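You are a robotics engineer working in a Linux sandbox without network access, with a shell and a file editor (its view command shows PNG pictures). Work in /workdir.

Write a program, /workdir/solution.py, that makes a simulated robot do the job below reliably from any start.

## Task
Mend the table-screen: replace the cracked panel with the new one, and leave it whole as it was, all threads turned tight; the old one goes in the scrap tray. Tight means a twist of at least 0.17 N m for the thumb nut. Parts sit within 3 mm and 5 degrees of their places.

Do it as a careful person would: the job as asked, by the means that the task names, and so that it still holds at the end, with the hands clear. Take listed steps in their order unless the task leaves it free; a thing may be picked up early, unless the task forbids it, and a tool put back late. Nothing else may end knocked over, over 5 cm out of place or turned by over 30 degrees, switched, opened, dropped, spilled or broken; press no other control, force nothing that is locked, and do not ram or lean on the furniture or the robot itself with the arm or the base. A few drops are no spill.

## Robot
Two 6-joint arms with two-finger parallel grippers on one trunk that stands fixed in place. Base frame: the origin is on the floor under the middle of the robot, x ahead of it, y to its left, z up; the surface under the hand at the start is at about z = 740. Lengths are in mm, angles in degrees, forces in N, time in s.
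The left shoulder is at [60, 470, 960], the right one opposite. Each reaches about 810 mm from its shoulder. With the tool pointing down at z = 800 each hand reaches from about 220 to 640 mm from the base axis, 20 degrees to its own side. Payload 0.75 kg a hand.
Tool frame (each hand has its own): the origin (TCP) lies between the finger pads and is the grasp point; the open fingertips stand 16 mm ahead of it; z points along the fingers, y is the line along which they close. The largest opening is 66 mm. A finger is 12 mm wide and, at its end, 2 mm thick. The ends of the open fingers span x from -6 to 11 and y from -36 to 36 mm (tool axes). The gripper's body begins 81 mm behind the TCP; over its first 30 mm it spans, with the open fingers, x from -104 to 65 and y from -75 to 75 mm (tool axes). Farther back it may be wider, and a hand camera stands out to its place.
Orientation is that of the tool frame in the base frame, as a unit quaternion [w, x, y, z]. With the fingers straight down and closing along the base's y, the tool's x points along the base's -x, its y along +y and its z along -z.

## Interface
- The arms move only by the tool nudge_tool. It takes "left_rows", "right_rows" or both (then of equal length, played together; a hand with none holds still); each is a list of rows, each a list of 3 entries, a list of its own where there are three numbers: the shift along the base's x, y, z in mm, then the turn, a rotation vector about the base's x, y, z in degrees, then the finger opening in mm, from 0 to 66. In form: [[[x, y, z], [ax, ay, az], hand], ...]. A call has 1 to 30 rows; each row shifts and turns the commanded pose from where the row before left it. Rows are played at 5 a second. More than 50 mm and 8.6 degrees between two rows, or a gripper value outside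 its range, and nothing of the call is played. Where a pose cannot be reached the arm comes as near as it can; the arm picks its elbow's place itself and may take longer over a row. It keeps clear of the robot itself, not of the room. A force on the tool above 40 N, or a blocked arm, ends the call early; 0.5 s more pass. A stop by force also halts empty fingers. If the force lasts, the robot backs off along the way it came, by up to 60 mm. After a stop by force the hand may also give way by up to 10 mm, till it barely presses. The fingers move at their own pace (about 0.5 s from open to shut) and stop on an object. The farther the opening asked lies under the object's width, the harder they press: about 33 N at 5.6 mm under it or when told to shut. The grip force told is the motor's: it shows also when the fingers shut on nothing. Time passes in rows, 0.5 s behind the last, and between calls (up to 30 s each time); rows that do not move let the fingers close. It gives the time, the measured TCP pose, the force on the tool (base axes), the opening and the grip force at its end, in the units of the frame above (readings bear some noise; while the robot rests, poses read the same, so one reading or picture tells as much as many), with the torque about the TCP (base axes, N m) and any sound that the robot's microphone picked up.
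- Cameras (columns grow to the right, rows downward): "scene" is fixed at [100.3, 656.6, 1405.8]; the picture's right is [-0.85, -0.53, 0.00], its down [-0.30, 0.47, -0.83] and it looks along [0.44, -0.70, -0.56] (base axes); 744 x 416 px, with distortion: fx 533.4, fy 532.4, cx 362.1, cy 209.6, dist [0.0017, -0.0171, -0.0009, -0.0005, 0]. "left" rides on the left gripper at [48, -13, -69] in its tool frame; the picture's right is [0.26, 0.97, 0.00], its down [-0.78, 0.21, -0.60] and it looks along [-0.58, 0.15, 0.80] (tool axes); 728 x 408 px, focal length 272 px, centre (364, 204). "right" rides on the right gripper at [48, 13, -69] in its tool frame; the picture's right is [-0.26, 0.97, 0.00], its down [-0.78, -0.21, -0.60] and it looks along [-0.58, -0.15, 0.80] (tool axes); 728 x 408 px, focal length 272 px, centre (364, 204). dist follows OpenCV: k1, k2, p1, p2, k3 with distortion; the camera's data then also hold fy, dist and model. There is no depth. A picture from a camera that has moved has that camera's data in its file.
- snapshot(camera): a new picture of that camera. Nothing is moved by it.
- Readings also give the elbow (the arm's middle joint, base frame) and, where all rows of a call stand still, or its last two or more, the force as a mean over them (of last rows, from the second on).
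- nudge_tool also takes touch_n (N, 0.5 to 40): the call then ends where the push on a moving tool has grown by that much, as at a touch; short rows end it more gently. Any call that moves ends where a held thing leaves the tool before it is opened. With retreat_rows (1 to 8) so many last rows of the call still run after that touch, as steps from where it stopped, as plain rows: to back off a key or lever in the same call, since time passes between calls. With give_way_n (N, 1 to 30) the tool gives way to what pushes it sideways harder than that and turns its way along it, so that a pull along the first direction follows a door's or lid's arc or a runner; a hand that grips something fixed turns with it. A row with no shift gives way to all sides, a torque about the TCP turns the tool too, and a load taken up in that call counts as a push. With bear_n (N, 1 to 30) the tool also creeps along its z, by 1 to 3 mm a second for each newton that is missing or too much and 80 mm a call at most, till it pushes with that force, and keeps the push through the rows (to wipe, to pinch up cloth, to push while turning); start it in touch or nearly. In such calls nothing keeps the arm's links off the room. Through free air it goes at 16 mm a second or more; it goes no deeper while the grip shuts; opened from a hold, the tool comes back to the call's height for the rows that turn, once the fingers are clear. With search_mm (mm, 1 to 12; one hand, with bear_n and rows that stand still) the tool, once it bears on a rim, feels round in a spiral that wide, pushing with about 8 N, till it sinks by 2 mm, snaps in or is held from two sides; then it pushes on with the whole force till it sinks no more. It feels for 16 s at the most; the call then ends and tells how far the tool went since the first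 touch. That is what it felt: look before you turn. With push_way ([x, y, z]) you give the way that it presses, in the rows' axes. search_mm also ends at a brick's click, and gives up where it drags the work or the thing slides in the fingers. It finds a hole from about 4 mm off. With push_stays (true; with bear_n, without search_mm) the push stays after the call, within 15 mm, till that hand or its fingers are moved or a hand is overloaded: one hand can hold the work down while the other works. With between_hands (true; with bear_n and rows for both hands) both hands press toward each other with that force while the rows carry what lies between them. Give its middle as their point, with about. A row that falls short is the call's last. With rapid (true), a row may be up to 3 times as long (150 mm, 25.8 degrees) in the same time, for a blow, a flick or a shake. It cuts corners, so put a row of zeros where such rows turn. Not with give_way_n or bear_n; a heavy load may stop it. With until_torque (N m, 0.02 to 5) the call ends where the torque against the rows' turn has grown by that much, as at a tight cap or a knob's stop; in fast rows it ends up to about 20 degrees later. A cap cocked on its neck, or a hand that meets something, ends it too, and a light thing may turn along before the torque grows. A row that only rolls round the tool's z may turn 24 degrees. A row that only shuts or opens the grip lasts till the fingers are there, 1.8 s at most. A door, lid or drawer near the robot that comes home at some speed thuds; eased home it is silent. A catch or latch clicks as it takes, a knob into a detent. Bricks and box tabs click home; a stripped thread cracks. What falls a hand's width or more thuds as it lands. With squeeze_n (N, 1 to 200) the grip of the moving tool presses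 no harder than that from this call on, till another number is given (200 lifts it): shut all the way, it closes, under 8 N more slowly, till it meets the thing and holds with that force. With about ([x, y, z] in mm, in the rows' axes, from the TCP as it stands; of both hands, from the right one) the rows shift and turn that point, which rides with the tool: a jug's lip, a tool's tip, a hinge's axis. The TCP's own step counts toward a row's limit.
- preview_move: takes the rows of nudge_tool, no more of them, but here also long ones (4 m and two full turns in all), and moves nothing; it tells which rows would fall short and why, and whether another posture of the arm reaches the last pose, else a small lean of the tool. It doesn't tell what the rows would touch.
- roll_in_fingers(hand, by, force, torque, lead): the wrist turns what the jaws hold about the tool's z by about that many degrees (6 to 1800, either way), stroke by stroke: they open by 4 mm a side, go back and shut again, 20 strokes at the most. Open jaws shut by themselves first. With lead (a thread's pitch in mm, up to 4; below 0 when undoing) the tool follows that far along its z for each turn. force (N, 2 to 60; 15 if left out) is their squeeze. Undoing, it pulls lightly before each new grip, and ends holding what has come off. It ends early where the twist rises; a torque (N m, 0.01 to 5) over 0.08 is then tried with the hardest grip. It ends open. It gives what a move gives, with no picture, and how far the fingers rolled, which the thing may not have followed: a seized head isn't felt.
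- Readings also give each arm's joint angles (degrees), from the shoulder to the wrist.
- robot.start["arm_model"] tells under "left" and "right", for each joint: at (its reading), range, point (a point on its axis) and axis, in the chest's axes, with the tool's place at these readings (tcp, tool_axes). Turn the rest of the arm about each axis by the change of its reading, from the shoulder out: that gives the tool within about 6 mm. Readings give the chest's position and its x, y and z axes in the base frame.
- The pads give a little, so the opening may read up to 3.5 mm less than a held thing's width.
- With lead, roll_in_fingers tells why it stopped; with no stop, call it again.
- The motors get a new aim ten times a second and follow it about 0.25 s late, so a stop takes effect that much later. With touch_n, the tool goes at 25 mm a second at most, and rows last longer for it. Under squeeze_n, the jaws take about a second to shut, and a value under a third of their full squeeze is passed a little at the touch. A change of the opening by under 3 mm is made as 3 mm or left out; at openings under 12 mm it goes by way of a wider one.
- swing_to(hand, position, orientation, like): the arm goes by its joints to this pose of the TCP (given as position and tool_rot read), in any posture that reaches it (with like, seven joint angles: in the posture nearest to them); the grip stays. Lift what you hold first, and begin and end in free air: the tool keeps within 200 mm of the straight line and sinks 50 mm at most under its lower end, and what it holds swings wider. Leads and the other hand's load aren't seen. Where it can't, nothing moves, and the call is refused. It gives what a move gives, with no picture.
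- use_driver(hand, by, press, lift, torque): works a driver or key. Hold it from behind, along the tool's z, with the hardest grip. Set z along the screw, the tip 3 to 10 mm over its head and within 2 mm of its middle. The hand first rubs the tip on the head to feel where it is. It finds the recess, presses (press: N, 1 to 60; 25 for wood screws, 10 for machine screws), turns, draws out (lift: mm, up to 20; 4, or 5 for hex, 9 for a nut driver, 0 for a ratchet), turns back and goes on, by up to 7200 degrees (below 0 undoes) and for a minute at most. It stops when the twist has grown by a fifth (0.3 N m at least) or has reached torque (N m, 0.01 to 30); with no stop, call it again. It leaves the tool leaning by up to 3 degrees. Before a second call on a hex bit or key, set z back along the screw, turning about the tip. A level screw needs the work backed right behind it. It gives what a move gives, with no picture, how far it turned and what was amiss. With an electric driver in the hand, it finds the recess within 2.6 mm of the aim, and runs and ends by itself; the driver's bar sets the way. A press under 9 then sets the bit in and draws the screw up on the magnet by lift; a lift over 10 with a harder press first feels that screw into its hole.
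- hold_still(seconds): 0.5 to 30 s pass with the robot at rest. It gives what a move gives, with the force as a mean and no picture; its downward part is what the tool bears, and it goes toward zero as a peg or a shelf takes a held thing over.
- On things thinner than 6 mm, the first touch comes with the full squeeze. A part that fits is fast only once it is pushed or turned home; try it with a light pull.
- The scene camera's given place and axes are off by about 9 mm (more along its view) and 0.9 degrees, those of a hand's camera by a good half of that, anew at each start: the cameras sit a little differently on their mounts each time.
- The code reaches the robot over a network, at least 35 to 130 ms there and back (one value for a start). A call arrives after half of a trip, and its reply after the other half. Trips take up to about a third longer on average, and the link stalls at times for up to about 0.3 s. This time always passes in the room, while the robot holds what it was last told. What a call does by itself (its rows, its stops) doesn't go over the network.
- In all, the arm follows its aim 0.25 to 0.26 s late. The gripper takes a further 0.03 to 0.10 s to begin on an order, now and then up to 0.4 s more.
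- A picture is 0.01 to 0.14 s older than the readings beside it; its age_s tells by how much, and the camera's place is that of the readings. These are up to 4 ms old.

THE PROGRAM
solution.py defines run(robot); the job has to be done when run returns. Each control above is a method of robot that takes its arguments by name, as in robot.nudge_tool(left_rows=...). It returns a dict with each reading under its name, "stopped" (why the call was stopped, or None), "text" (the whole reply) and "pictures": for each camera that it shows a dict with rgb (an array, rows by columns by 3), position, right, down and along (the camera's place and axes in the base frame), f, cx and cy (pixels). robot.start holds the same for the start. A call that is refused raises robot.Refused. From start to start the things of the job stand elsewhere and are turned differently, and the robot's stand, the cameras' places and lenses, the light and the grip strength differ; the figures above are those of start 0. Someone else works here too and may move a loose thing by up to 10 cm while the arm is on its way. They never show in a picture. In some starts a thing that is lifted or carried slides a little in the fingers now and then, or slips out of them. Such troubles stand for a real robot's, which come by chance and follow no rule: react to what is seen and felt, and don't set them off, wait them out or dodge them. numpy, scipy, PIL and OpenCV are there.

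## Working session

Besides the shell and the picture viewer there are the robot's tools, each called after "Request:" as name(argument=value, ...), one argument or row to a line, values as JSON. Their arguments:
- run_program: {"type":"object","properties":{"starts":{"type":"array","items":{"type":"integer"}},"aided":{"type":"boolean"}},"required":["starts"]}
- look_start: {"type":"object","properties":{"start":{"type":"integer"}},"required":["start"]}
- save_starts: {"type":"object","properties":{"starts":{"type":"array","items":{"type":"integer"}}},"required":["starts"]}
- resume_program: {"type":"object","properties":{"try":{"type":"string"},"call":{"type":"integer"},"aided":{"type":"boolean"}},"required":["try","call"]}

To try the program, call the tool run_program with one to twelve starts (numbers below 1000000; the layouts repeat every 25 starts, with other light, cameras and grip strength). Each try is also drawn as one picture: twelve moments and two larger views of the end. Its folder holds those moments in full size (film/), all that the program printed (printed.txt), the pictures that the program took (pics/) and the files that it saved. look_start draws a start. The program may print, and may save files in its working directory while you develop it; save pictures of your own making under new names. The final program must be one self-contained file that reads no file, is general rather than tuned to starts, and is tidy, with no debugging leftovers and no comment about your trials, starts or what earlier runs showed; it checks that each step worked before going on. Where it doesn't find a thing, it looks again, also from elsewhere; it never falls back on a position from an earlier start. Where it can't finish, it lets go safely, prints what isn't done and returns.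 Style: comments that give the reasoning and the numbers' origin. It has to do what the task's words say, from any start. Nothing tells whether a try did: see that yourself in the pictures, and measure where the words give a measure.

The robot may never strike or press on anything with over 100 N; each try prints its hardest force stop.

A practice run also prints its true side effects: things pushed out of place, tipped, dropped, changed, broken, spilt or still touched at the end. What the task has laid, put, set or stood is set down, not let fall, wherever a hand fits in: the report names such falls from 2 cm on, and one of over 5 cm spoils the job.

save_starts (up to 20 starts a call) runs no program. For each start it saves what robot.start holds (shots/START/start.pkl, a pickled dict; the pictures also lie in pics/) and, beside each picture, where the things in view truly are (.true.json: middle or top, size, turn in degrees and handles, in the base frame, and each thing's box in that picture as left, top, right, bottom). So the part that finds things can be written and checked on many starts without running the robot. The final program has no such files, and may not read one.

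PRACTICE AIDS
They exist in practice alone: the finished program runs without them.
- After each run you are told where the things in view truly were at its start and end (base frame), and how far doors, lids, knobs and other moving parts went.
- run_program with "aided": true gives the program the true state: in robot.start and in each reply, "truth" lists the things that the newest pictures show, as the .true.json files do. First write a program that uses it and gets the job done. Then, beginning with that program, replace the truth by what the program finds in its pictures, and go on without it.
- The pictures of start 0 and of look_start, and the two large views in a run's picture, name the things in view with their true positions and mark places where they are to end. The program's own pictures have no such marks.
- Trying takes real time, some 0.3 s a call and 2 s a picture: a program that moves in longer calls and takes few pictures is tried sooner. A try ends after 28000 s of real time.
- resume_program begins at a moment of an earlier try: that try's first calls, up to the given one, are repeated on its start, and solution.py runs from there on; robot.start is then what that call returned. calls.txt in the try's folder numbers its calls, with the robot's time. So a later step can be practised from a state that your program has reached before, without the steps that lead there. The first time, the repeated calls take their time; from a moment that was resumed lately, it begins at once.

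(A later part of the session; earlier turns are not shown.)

Request:
run_program(
  starts=[0],
  aided=true,
)

```text
start 0: the program crashed; ended at 0 s after 0 calls; force stops 0; side effects: none; picture: runs/007_start0/film.png
truly, at the start (base frame, mm): new panel middle [382.0, 222.0, 807.0], turned -23.0 degrees; crest rail middle [440.0, 45.0, 894.0], turned -90.0 degrees; thumb nut middle [440.0, 133.0, 899.0], turned -90.0 degrees; thumb nut middle [440.0, -43.0, 899.0], turned -90.0 degrees; cracked panel middle [440.0, 45.0, 819.0], turned -90.0 degrees; scrap tray top [397.0, -201.0, 744.0], turned -91.0 degrees; scrap tray middle [397.0, -201.0, 755.0], turned -91.0 degrees; table screen stand middle [440.0, 45.0, 822.0], turned -90.0 degrees; slotted holder middle [382.0, 222.0, 755.0], turned -23.0 degrees; table screen leaflet middle [614.0, 115.0, 873.0], turned -90.0 degrees
truly, at the end (base frame, mm): new panel middle [382.0, 222.0, 807.0], turned -23.0 degrees; crest rail middle [440.0, 45.0, 894.0], turned -90.0 degrees; thumb nut middle [440.0, 133.0, 899.0], turned -90.0 degrees; thumb nut middle [440.0, -43.0, 899.0], turned -90.0 degrees; cracked panel middle [440.0, 45.0, 819.0], turned -90.0 degrees; scrap tray top [397.0, -201.0, 744.0], turned -91.0 degrees; scrap tray middle [397.0, -201.0, 755.0], turned -91.0 degrees; table screen stand middle [440.0, 45.0, 822.0], turned -90.0 degrees; slotted holder middle [382.0, 222.0, 755.0], turned -23.0 degrees; table screen leaflet middle [614.0, 115.0, 873.0], turned -90.0 degrees
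[0 0s] left cal 0.9117647058823529 [ 0.78 -0.49 -0.69  3.5   1.27 -6.53]
Traceback (most recent call last):
  File "solution.py", line 896, in run
    try: exp(robot)
         ~~~^^^^^^^
  File "solution.py", line 908, in exp
    sc.fit(a,Shot(a.camera,robot.start['pictures'][a.name]['rgb'],a.width),[stand,rail,nl,nr,old])
    ~~~~~~^^^^^^^^^^^^^^^^^^^^^^^^^^^^^^^^^^^^^^^^^^^^^^^^^^^^^^^^^^^^^^^^^^^^^^^^^^^^^^^^^^^^^^^^
  File "solution.py", line 871, in fit_logged
    pickle.dump((self,self.arms.index(arm),[self.things.index(t) for t in things],cv2.imencode('.png',np.uint8(shot.rgb))[1]),open(f'L{tag}.pkl','wb'))
    ~~~~~~~~~~~^^^^^^^^^^^^^^^^^^^^^^^^^^^^^^^^^^^^^^^^^^^^^^^^^^^^^^^^^^^^^^^^^^^^^^^^^^^^^^^^^^^^^^^^^^^^^^^^^^^^^^^^^^^^^^^^^^^^^^^^^^^^^^^^^^^^^^^^
_pickle.PicklingError: Can't pickle <class '<run_path>.Scene'>: import of module '<run_path>' failed
```

```bash
cd /workdir; ls; wc -l src/*.py dev/*.py; cat dev/build.sh; cat dev/harness.py; cat dev/e1.py
```

```text
__pycache__
dev
pics
runs
shots
solution.py
src
start0
   76 src/a_base.py
  105 src/b_shapes.py
  213 src/c_camera.py
  239 src/d_arm.py
  205 src/e_scene.py
   27 dev/arm.py
   31 dev/ba.py
   23 dev/col.py
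   11 dev/crop.py
   33 dev/e1.py
  104 dev/fing.py
   32 dev/fric.py
   20 dev/fric2.py
   10 dev/grid.py
   56 dev/harness.py
   14 dev/lay.py
    8 dev/mont.py
   23 dev/roll.py
   53 dev/stand.py
   20 dev/t1.py
   30 dev/top.py
   87 dev/v0.py
   53 dev/xlib.py
 1473 total
#!/bin/bash
# dev build: library + harness + experiment
cd /workdir; cat src/*.py dev/harness.py $1 > solution.py; python3 -m py_compile solution.py
# ---- development harness ----
import pickle, time, os, sys
np.set_printoptions(precision=2,suppress=True,linewidth=220)
class Rec:
    def __init__(s,robot,n=0): s.r=robot; s.start=robot.start; s.Refused=robot.Refused; s.n=n; s.time=robot.start.get('time',0); s.truth=robot.start.get('truth')
    def __getattr__(s,name):
        if name.startswith('_') or name=='r': raise AttributeError(name)
        def call(**k):
            s.n+=1; r=getattr(s.r,name)(**k); s.time=r.get('time',s.time); s.last=r
            if r.get('truth'): s.truth=r['truth']
            CALLS.append((s.n,name,{a:b for a,b in k.items()},{a:b for a,b in r.items() if a not in('pictures','text','truth')},[l for l in r['text'].split('\n') if not l.startswith(('left','right','time:','chest'))]))
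            return r
        return call
    def __getstate__(s): return dict(n=s.n,time=s.time)
    def __setstate__(s,d): s.__dict__.update(d)
CALLS=[]; LAGS=[]; DEV={}
def log(*a): print(f"[{DEV['rec'].n} {DEV['rec'].time:.0f}s]",*a)
def short(M): return f"({M[0,3]:.1f},{M[1,3]:.1f},{M[2,3]:.1f}|{' '.join('%.1f'%v for v in turn_of(M[:3,:3]))})"
def truth(name):
    t=DEV['rec'].truth or []; t=t if isinstance(t,list) else t['things']
    return [(x['centre'],x.get('yaw'),x.get('tilt')) for x in t if x['name']==name and 'centre' in x]
def overlay(scene,arm,shot,things,text=''):
    im=np.uint8(shot.rgb).copy(); o,own=scene.outline(arm,shot,things)
    if len(own):
        way,found=shot.find_edges(o,2)
        for p,w,f in zip(o.pixels,way,found): cv2.circle(im,tuple(np.int32(p*16)),14,(0,0,255) if f and abs(w)<1.2 else (255,0,0),-1,cv2.LINE_AA,4)
    cv2.putText(im,text,(4,400),0,.42,(255,255,0),1,cv2.LINE_AA); return im
_fit=Scene.fit
def fit_logged(self,arm,shot,things,*a,**k):
    n=DEV['rec'].n; DEV['k']=DEV.get('k',0)+1; tag=f"{n:04d}_{DEV['k']%100:02d}{arm.name[0]}"
    if DEV.get('dump',True):
        keep=self.__dict__.pop('shot',None)
        pickle.dump((self,self.arms.index(arm),[self.things.index(t) for t in things],cv2.imencode('.png',np.uint8(shot.rgb))[1]),open(f'L{tag}.pkl','wb'))
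        self.shot=keep
    t=time.process_time(); sh=_fit(self,arm,shot,things,*a,**k)
    txt=' '.join(f"{t.name}:{v:.2f}/{self.seen[t]:.0f}" for t,v in sh.items())
    if DEV.get('verbose',True): log('  fit',arm.name[0],txt,f's{self.surprise:.1f}',*[f'{t.name}{short(t.pose)}' for t in things[:DEV.get('nshow',2)]])
    cv2.imwrite(f'L{tag}.jpg',overlay(self,arm,shot,things,tag+' '+txt)[...,::-1],[1,88]); return sh
Scene.fit=fit_logged
_follow=Arm.follow
def follow_logged(self,path,*a,**k):
    lag=self.lags(path[-1])-self.lag; q0=self.q.copy()
    _follow(self,path,*a,**k)
    LAGS.append((DEV['rec'].n,self.name,q0,self.q.copy(),path[-1],self.aim.copy(),self.way.copy(),len(path),lag,self.lag.copy(),self.squeeze))
    if DEV.get('moves'): log('  move',self.name[0],len(path),'miss',between(self.tool_at(path[-1]),self.world()),'e',self.aim-self.q)
Arm.follow=follow_logged
def finish(): pickle.dump((CALLS,LAGS),open('calls.pkl','wb'))
def checkpoint(obj,name):
    sc=getattr(obj,'scene',obj); keep=sc.__dict__.pop('shot',None)
    pickle.dump(obj,open(f'ck_{name}.pkl','wb')); sc.shot=keep; log('CHECKPOINT',name)
def restore(robot,path):
    class U(pickle.Unpickler):
        def find_class(s,m,n): return globals()[n] if n in globals() and not m.startswith(('numpy','scipy','builtins')) else super().find_class(m,n)
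    obj=U(open(path,'rb')).load(); rec=getattr(obj,'scene',obj).robot
    if robot is not None: rec.r=robot; rec.start=robot.start; rec.Refused=robot.Refused; rec.truth=robot.start.get('truth')
    DEV['rec']=rec; return obj
def run(robot):
    try: exp(robot)
    finally: finish()
def exp(robot):
    robot=DEV['rec']=Rec(robot); DEV['moves']=1
    L,R=Arm(robot,'left'),Arm(robot,'right')
    stand,rail,nl,nr,old=Thing('stand',stand_shape()),Thing('rail',rail_shape()),Thing('nutL',nut_shape()),Thing('nutR',nut_shape()),Thing('old',panel_shape())
    sc=Scene(robot,[L,R],[stand,rail,nl,nr,old]); c=truth('table screen stand')[0][0]
    sc.put(stand,None,upright(c[0],c[1],740,0),on_table(5,2))
    sc.put(rail,stand,pose((0,0,POST_TOP)),[.1,.1,.2,.4,.4,.1]); sc.put(old,stand,pose((0,0,BASE_TOP)),[.1,.2,.2,.3,.3,.3])
    sc.put(nl,stand,pose((0,88,RAIL_TOP)),[.1]*6); sc.put(nr,stand,pose((0,-88,RAIL_TOP)),[.1]*6)
    for a in(L,R):
        log(a.name,'cal',a.camera.calibrate([(robot.start['pictures'][a.name]['rgb'],a.width)]),between(a.camera.told,a.camera.mount))
        sc.fit(a,Shot(a.camera,robot.start['pictures'][a.name]['rgb'],a.width),[stand,rail,nl,nr,old])
    q0=R.q.copy(); R.swing(pose((250,-330,1060),DOWN)); log('swing',R.aim-R.q,R.q-q0,R.reply['stopped'])
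    q0=L.q.copy(); L.swing(pose((300,c[1]+140,1020),DOWN)); log('swing',L.aim-L.q,L.q-q0)
    print(robot.preview_move(left_rows=[[[900,0,0],[0,0,0],66]])['text'])
    ALL=(stand,rail,nl,nr,old)
    sc.look(L,*ALL)
    L.go(pose((360,c[1]+40,960),turn([0,-20,0])@turn([0,0,-30])@DOWN)); sc.look(L,*ALL)
    goal=lambda z,yaw=0:stand.world()@pose((0,88,RAIL_TOP+z),turn([0,0,yaw])@DOWN)
    L.go(goal(55),40); sc.look(L,*ALL); log('offs',L.offsets)
    L.line(goal(36),50); log('settle',L.settle(goal(36))); sc.look(L,*ALL)
    L.line(goal(TIP+4),30); log('settle',L.settle(goal(TIP+4))); sc.look(L,*ALL); log('settle',L.settle(goal(TIP+4)))
    checkpoint(sc,'atnut')
    L.grip(34); L.roll(-160-L.aim[5]); log(short(inv(goal(TIP+4))@L.world()),L.q)
    for k in range(4):
        L.grip(0,200); log('shut',L.width,L.squeeze,L.twist,between(goal(TIP+4),L.world())[3:])
        if k==0:
            for j in range(5): L.roll(3); log('  ',L.aim[5]-L.q[5],L.twist)
        L.roll(165-L.aim[5]); log('turned',L.width,L.squeeze,L.twist,between(goal(TIP+4),L.world())[3:])
        L.grip(34); L.roll(50-L.aim[5]); sc.loosen(stand,on_table(2,2)); sc.loosen(nl,[0,0,0,0,0,1]); sc.look(L,*ALL); log('nut z',nl.pose[2,3],truth('thumb nut'),between(goal(TIP+4),L.world())[3:])
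        L.roll(-160-L.aim[5])
```

```bash
cd /workdir; cat src/a_base.py src/b_shapes.py src/c_camera.py
```

```text
import cv2
import numpy as np
from scipy.ndimage import map_coordinates
from scipy.spatial.transform import Rotation

# Lengths are in mm and angles in degrees. A pose is a 4 x 4 matrix. A twist is a small change
# of pose: three turns, then three shifts.
RAD = np.pi / 180
UP = np.array([0.0, 0.0, 1.0])
DOWN = np.diag([-1.0, 1.0, -1.0])  # fingers straight down, closing along the base's y
inv = np.linalg.inv
norm = np.linalg.norm


class Trouble(Exception):
    """A step that did not work; the text says what was seen or felt."""


def turn(vector):
    return Rotation.from_rotvec(vector, degrees=True).as_matrix()


def turn_of(matrix):
    return Rotation.from_matrix(matrix).as_rotvec(degrees=True)


def pose(place=(0, 0, 0), axes=None):
    out = np.eye(4)
    out[:3, 3] = place
    if axes is not None:
        out[:3, :3] = axes
    return out


def upright(x, y, z, yaw):
    return pose((x, y, z), turn(UP * yaw))


def yaw_of(frame):
    return np.degrees(np.arctan2(frame[1, 0], frame[0, 0]))


def tilt_of(frame):
    return np.degrees(np.arccos(min(1.0, abs(frame[2, 2]))))


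def shifted(frame, by):
    return pose(by) @ frame


def apply(frame, points):
    return np.asarray(points, float) @ frame[:3, :3].T + frame[:3, 3]


def between(start, end):
    """The twist from one pose to another, in base axes, about the poses' own origin."""
    return np.r_[turn_of(end[:3, :3] @ start[:3, :3].T), end[:3, 3] - start[:3, 3]]


def twisted(frame, twist):
    """The pose after a twist that is given in its own axes."""
    return frame @ pose(twist[3:], turn(twist[:3]))


def carry(frame):
    """The matrix that restates a twist in the frame's own axes as one of its parent frame."""
    out = np.zeros((6, 6))
    out[:3, :3] = out[3:, 3:] = frame[:3, :3]
    out[3:, :3] = np.cross(frame[:3, 3], frame[:3, :3].T).T * RAD
    return out


def wrap(angle, period=360.0):
    return (angle + period / 2) % period - period / 2


# ---------------------------------------------------------------------------------------------
# Shapes. Each thing is a few convex prisms, sized from close pictures of it.
# ---------------------------------------------------------------------------------------------
NOTHING, GREEN, CREAM, BRASS, BLACK, OTHER = range(6)

STUD_Y = 88.0       # the studs stand this far either side of the screen's middle
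BASE_TOP = 20.0     # heights above the table: the foot of the panel,
POST_TOP = 140.0    # the posts' ends, on which the rail lies,
RAIL_TOP = 152.0    # the rail's top, on which the nuts bear,
STUD_TOP = 165.0    # and the tips of the studs
NUT_HIGH = 15.0
PANEL_HALF, PANEL_HIGH = 80.5, 118.0
HOLDER_FLOOR = 8.0  # the new panel stands this high in its holder
TRAY_FLOOR, TRAY_RIM = 4.0, 30.0


class Prism:
    """A convex outline drawn out along one axis, with sample points on its edges and faces."""

    def __init__(self, outline, span, paint, axis=2, trust=1.0):
        outline = np.asarray(outline, float)
        following = np.roll(outline, -1, 0)
        if np.sum(outline[:, 0] * following[:, 1] - outline[:, 1] * following[:, 0]) < 0:
            outline = outline[::-1]
        n = len(outline)
        side = np.roll(outline, -1, 0) - outline
        outward = np.c_[side[:, 1], -side[:, 0]] / norm(side, axis=1)[:, None]
        low, high = sorted(span)
        self.corners = np.roll(np.r_[np.c_[outline, np.full(n, low)],
                                     np.c_[outline, np.full(n, high)]], axis + 1, 1)
        self.normals = np.roll(np.r_[np.c_[outward, np.zeros(n)], [[0, 0, -1], [0, 0, 1]]],
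                               axis + 1, 1)
        self.levels = np.r_[(outward * outline).sum(1), -low, high]
        self.paint, self.trust = paint, trust
        # An edge is two corners and the two faces that meet in it; it gets a point every 4 mm.
        i = np.arange(n)
        j = (i + 1) % n
        edges = np.r_[np.c_[i, j, i, np.full(n, n)], np.c_[i + n, j + n, i, np.full(n, n + 1)],
                      np.c_[j, j + n, i, j]]
        points, steps, faces = [], [], []
        for a, b, *pair in edges:
            along = self.corners[b] - self.corners[a]
            count = max(1, round(norm(along) / 4))
            points += [self.corners[a] + along * (k + 0.5) / count for k in range(count)]
            steps += [along / count] * count
            faces += [pair] * count
        self.points, self.steps, self.faces = np.array(points), np.array(steps), np.array(faces)

    def gap(self, points):
        """How far points (in the prism's frame) lie outside; never more than the true gap."""
        return (points @ self.normals.T - self.levels).max(-1)


def box(x, y, z, paint, trust=1.0):
    return Prism([(x[0], y[0]), (x[1], y[0]), (x[1], y[1]), (x[0], y[1])], z, paint, 2, trust)


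def disc(y, radius, z, paint, trust=1.0, sides=32):
    angle = np.arange(sides) * 2 * np.pi / sides
    return Prism(np.c_[radius * np.cos(angle), y + radius * np.sin(angle)], z, paint, 2, trust)


def stand_shape():
    # The base's edges are rounded and its long sides are beaded, so its outline counts less.
    parts = [box((-40.1, 40.1), (-108.9, 108.9), (3, 17), GREEN, 0.4),
             box((-37, 37), (-106, 106), (0, BASE_TOP), GREEN, 0),
             box((-42, 42), (-105, 105), (7, 13), OTHER, 0)]
    height = (BASE_TOP, POST_TOP)
    for side in (1, -1):
        cheek = (side * 73.3, side * 81.5)
        parts += [box((-10.7, 10.7), (side * 81.5, side * 97.7), height, GREEN),
                  box((-10.7, -3.6), cheek, height, GREEN), box((3.6, 10.7), cheek, height, GREEN),
                  disc(side * STUD_Y, 3, (POST_TOP, STUD_TOP), OTHER, 0, 8)]
    return parts


def rail_shape():
    angle = np.linspace(0, np.pi, 17)
    crest = np.c_[48 * np.cos(angle), 12 + 16.8 * np.sin(angle)]
    return [box((-11.8, 11.8), (-103.8, 103.8), (0.1, 11.9), GREEN),
            Prism(crest, (-5.2, 5.2), GREEN, 0, 0.4)]


def nut_shape():
    # The twelve-sided head, 25 mm over its corners, is taken as round; a collar lies under it.
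    return [disc(0, 12.2, (4.5, NUT_HIGH), BRASS), disc(0, 7.9, (0, 4.5), BRASS, 0.5, 16)]


def panel_shape():
    return [box((-3, 3), (-PANEL_HALF, PANEL_HALF), (0, PANEL_HIGH), CREAM)]


def holder_shape():
    """The slotted holder, in the frame of the panel that stands in it."""
    return [box((-35, 35), (-50, 50), (-HOLDER_FLOOR, 0), OTHER, 0),
            box((-14, 14), (-50, 50), (0, 30 - HOLDER_FLOOR), OTHER, 0)]


def tray_shape():
    """220 x 170 mm, long side along x, with rounded corners."""
    outline = [(sx * x, sy * y) for sx, sy, order in ((1, 1, 1), (-1, 1, -1), (-1, -1, 1), (1, -1, -1))
               for x, y in ((110, 74), (107, 82), (99, 85))[::order]]
    return [Prism(outline, (0, TRAY_RIM), BLACK)]


# ---------------------------------------------------------------------------------------------
# Pictures
# ---------------------------------------------------------------------------------------------
# The three straight edges that a finger shows to its own hand's camera (outer, inner and tip),
# in tool axes for the finger on the +y side of a shut gripper. They were triangulated from
# pictures at several openings. Behind them: which side of each edge is the finger.
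FINGER_EDGES = np.array([[[8.56, 2.21, 15], [16.71, 19.36, -25]],
                         [[-1.15, -0.14, 15], [-23.32, 6.07, -45]],
                         [[7.5, -0.04, 15.34], [-1.0, -0.21, 14.96]]])
FINGER_SIDES = np.array([1, -1, -1])
FINGER_HULLS = [np.array([[8.6, 2.2, 15.3], [8.6, 0, 15.3], [-1.2, -0.2, 15.3], [-1.2, 2.2, 15.3],
                          [-27, 7, -55], [17.5, 21, -29], [17.5, 4.5, -29], [-27, 33, -55]]),
                np.array([[17.5, 21, -29], [17.5, 4.5, -29], [-27, 7, -55], [24, 6, -42],
                          [24, 27, -42], [24, 6, -58], [24, 45, -52], [-27, 45, -62],
                          [-27, 7, -75], [10, 7, -70]])]
TIP = 15.5  # the fingertips' way ahead of the TCP


def finger(points, side, opening):
    return (points + [0, opening / 2, 0]) * [1, side, 1]


def sample(image, pixels):
    return map_coordinates(image, [pixels[..., 1], pixels[..., 0]], order=1, mode="nearest")


def ramp(value, zero, one):
    return np.clip((value - zero) / (one - zero), 0, 1)


class Camera:
    """A hand's camera: its lens, and its mount (its pose in the tool frame)."""

    def __init__(self, picture, tool):
        axes = Rotation.from_matrix(np.c_[picture["right"], picture["down"], picture["along"]])
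        self.told = inv(tool) @ pose(picture["position"], axes.as_matrix())
        self.mount = self.told
        self.f = picture["f"]
        self.centre = np.array([picture["cx"], picture["cy"]]) - 0.5
        self.size = np.array(picture["rgb"].shape[1::-1])

    def pixel(self, points):
        return points[..., :2] / np.maximum(points[..., 2:], 1.0) * self.f + self.centre

    def ray(self, pixels):
        return np.c_[(pixels - self.centre) / self.f, np.ones(len(pixels))]

    def slope(self, points, normals):
        """How far a point's image moves along the normal for a twist in the camera's frame."""
        depth = points[:, 2:]
        pull = self.f / depth * np.c_[normals, -(normals * points[:, :2]).sum(1) / depth[:, 0]]
        return np.c_[np.cross(points, pull) * RAD, pull]

    def finger_mask(self, opening):
        mask = np.zeros(self.size[::-1], np.uint8)
        for side in (1, -1):
            for hull in FINGER_HULLS:
                points = apply(inv(self.mount), finger(hull, side, opening))
                points[:, 2] = np.maximum(points[:, 2], 6)
                cv2.fillConvexPoly(mask, cv2.convexHull(np.int32(self.pixel(points))), 1)
        return cv2.dilate(mask, cv2.getStructuringElement(cv2.MORPH_ELLIPSE, (9, 9)))

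    def _finger_points(self, mount, opening):
        """Points on the fingers' edges (camera frame), with the image normals that point out."""
        points, normals = [], []
        for side in (1, -1):
            for edge, inside, count in zip(FINGER_EDGES, FINGER_SIDES, (30, 30, 8)):
                a, b = apply(inv(mount), finger(edge, side, opening))
                along = self.pixel(b) - self.pixel(a)
                points.append(a + (b - a) * np.linspace(0.06, 0.9, count)[:, None])
                normals.append(np.tile(along[::-1] * [1, -1] * inside * side / norm(along), (count, 1)))
        return np.concatenate(points), np.concatenate(normals)

    def calibrate(self, shots):
        """Find the true mount from pictures (rgb, opening) of the hand's own open fingers."""
        greys = [(cv2.GaussianBlur(rgb.astype(np.float32).mean(2), (0, 0), 0.6), opening)
                 for rgb, opening in shots]
        # The mount is off by some 5 mm, most along the view: first try all shifts to 3 times that.
        across = np.arange(-11, 11.1, 1.0)
        shifts = np.stack(np.meshgrid(across, across, np.arange(-18, 18.1, 2)), -1).reshape(-1, 3)
        score = 0
        for grey, opening in greys:
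            points, normals = (part[::3] for part in self._finger_points(self.told, opening))
            dark = np.minimum(cv2.GaussianBlur(grey, (0, 0), 1), 110)
            at = self.pixel(points - shifts[:, None])
            score = score + (sample(dark, at + 3 * normals) - sample(dark, at - 3 * normals)).sum(1)
        off = np.r_[0, 0, 0, shifts[score.argmax()]]
        prior = np.diag(1 / np.array([0.35, 0.35, 0.35, 4, 4, 6]) ** 2)
        for reach in (6, 4, 3, 2, 2, 2):
            hessian, gradient, misses = prior.copy(), prior @ off, []
            for grey, opening in greys:
                points, normals = self._finger_points(twisted(self.told, off), opening)
                steps = np.arange(-reach - 2, reach + 2.1, 0.25)
                profile = sample(grey, self.pixel(points)[:, None] + steps[:, None] * normals[:, None])
                rise = np.gradient(profile, axis=1) * 4
                peak = rise[:, 8:-8].argmax(1) + 8
                rows, window = np.arange(len(points))[:, None], peak[:, None] + np.arange(-5, 6)
                top = rise[rows, window]
                weight = np.maximum(top - 0.4 * top[:, 5:6], 0) + 1e-9
                miss = (weight * steps[window]).sum(1) / weight.sum(1)
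                good = (top[:, 5] > 8) & (profile[rows[:, 0], peak - 8] < 95)
                slope = self.slope(points, normals)
                trust = good / (0.4 ** 2 + (2 * miss / reach) ** 2 * 0.64)
                hessian += slope.T @ (slope * trust[:, None])
                gradient += slope.T @ (trust * miss)
                misses.append(np.where(good, np.abs(miss), 9))
            off = off - np.linalg.solve(hessian, gradient)
        self.mount = twisted(self.told, off)
        return np.mean(np.concatenate(misses) < 0.6)


class Shot:
    """One picture, with how much each pixel looks like each paint (0 to 1)."""

    def __init__(self, camera, rgb, opening):
        self.camera = camera
        self.rgb = rgb.astype(np.float32)
        self.mask = camera.finger_mask(opening)
        soft = cv2.GaussianBlur(self.rgb, (0, 0), 0.8) + 6
        # The fingers are a neutral grey in every picture, so they give the camera's colour cast.
        grey = soft[(cv2.erode(self.mask, np.ones((25, 25), np.uint8)) > 0) & (soft.mean(2) < 95)]
        cast = np.median(grey, 0) if len(grey) else np.full(3, 48.0)
        # Measured as (log green/red, log green/blue) against that grey: green paint (0.19, 0.31),
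        # panel (0.0, 0.12), its petals (-0.4, -0.1), brass (-0.21, 0.71), table (-0.16, 0.32).
        a = np.log(soft[..., 1] / soft[..., 0] * cast[0] / cast[1])
        b = np.log(soft[..., 1] / soft[..., 2] * cast[2] / cast[1])
        light = soft[..., 1] / cast[1]
        self.a, self.b, self.light = a, b, light
        petal = ramp(a, -0.12, -0.2) * ramp(b, 0.02, -0.04) * ramp(light, 1.3, 1.8)
        cream = (ramp(a, -0.12, -0.05) * ramp(a, 0.15, 0.08) * ramp(b, 0.0, 0.07)
                 * ramp(light, 1.8, 2.4))
        self.wood = ramp(a, -0.04, -0.09) * ramp(a, -0.4, -0.32) * ramp(b, 0.12, 0.2) * ramp(b, 0.62, 0.52)
        self.paint = {GREEN: ramp(np.minimum(a, b), 0.06, 0.15),
                      CREAM: np.maximum(cream, petal),
                      BRASS: ramp(b, 0.42, 0.6) * ramp(a, 0.02, -0.06),
                      BLACK: ramp(np.hypot(a, b), 0.22, 0.12) * ramp(light, 2.6, 2.0)}

    def free(self, pixels, border=4):
        """Which pixels lie in the picture and aren't behind the hand's own fingers."""
        inside = ((pixels > border) & (pixels < self.camera.size - 1 - border)).all(-1)
        at = np.int32(np.where(inside[..., None], pixels + 0.5, 0))
        return inside & (self.mask[at[..., 1], at[..., 0]] == 0)

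    def find_edges(self, outline, reach):
        """For each outline point, the way (pixels, outward) to its paint's edge, and if found."""
        steps = np.arange(-reach - 2.5, reach + 2.6, 0.5)
        line = outline.pixels[:, None] + steps[:, None] * outline.normals[:, None]
        along = outline.normals[:, None, ::-1] * [-1, 1]
        colour = sum(np.stack([sample(self.rgb[..., c], line + k * along) for c in range(3)], -1)
                     for k in (-1, 0, 1)) / 3
        like = np.zeros(line.shape[:2])
        for paint in np.unique(outline.paint):
            these = outline.paint == paint
            like[these] = sample(self.paint[paint], line[these])
        # The paint says which edge is meant; the colour's half-way point says where it lies.
        drop = (like[:, :-10] + like[:, 2:-8] - like[:, 8:-2] - like[:, 10:]) / 2 * outline.sign[:, None]
        change = norm(colour[:, 2:] - colour[:, :-2], axis=2)[:, 4:-4]
        steps = steps[5:-5]
        best = (np.clip(drop, 0, 1) ** 2 * np.sqrt(change) * np.exp(-(steps / reach) ** 2 / 4)).argmax(1)
        rows = np.arange(len(best))
        window = colour[rows[:, None], best[:, None] + np.arange(11)]
        contrast = window[:, -2:].mean(1) - window[:, :2].mean(1)
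        rise = np.diff((window * contrast[:, None]).sum(2), axis=1)
        weight = np.maximum(rise - 0.35 * rise.max(1, keepdims=True), 0) + 1e-9
        way = steps[best] + (weight * (np.arange(10) - 4.5) / 2).sum(1) / weight.sum(1)
        return way, (drop[rows, best] > 0.35) & (norm(contrast, axis=1) > 12)


def first_hit(solids, rays):
    """Depth and index of the first solid (prism, pose in the camera's frame) on each ray."""
    depth, index = np.full(len(rays), np.inf), np.full(len(rays), -1)
    for k, (prism, frame) in enumerate(solids):
        normals = prism.normals @ frame[:3, :3].T
        facing = rays @ normals.T
        facing[np.abs(facing) < 1e-9] = 1e-9
        cut = (prism.levels + normals @ frame[:3, 3]) / facing
        enter = np.where(facing < 0, cut, 0).max(1)
        hit = (enter > 0) & (enter < np.where(facing > 0, cut, np.inf).min(1)) & (enter < depth)
        depth[hit], index[hit] = enter[hit], k
    return depth, index


class Outline:
    """The points of some solids' outlines at which a change of paint ought to be seen."""

    def __init__(self, shot, solids, wanted):
        camera, rows = shot.camera, [np.zeros((0, 7))]
        for k in wanted:
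            prism, frame = solids[k]
            front = prism.levels + prism.normals @ frame[:3, :3].T @ frame[:3, 3] < 0
            rim = front[prism.faces[:, 0]] != front[prism.faces[:, 1]]
            points, steps = apply(frame, prism.points[rim]), prism.steps[rim] @ frame[:3, :3].T
            plane = np.cross(points, steps)
            plane *= -np.sign(plane @ apply(frame, prism.corners.mean(0)))[:, None]
            length = norm(camera.pixel(points + steps) - camera.pixel(points), axis=1)
            rows.append(np.c_[points, plane[:, :2] / (norm(plane[:, :2], axis=1)[:, None] + 1e-9),
                              prism.trust * np.minimum(1, length / 5), np.full(len(points), k)])
        rows = np.concatenate(rows)
        rows = rows[(rows[:, 2] > 20) & (rows[:, 5] > 0.03) & shot.free(camera.pixel(rows[:, :3]))]
        pixels, normals, solid = camera.pixel(rows[:, :3]), rows[:, 3:5], rows[:, 6].astype(int)
        paints = np.array([prism.paint for prism, _ in solids] + [NOTHING])
        (_, inner), (_, edge), (beyond, outer), (_, farther) = (
            first_hit(solids, camera.ray(pixels + way * normals)) for way in (-3, -0.3, 0.5, 3))
        own, other = paints[solid], paints[outer]
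        keep = ((edge == solid) & (paints[inner] == own) & (other != own) & (other != OTHER)
                & (paints[farther] == other) & (beyond > rows[:, 2] - 2.5))
        self.points, self.pixels, self.normals = rows[keep, :3], pixels[keep], normals[keep]
        self.weight, self.solid = rows[keep, 5], solid[keep]
        # Green is the surest paint, so an edge against green is sought as the start of green.
        self.paint = np.where(other == GREEN, GREEN, own)[keep]
        self.sign = np.where(other == GREEN, -1, 1)[keep]
```

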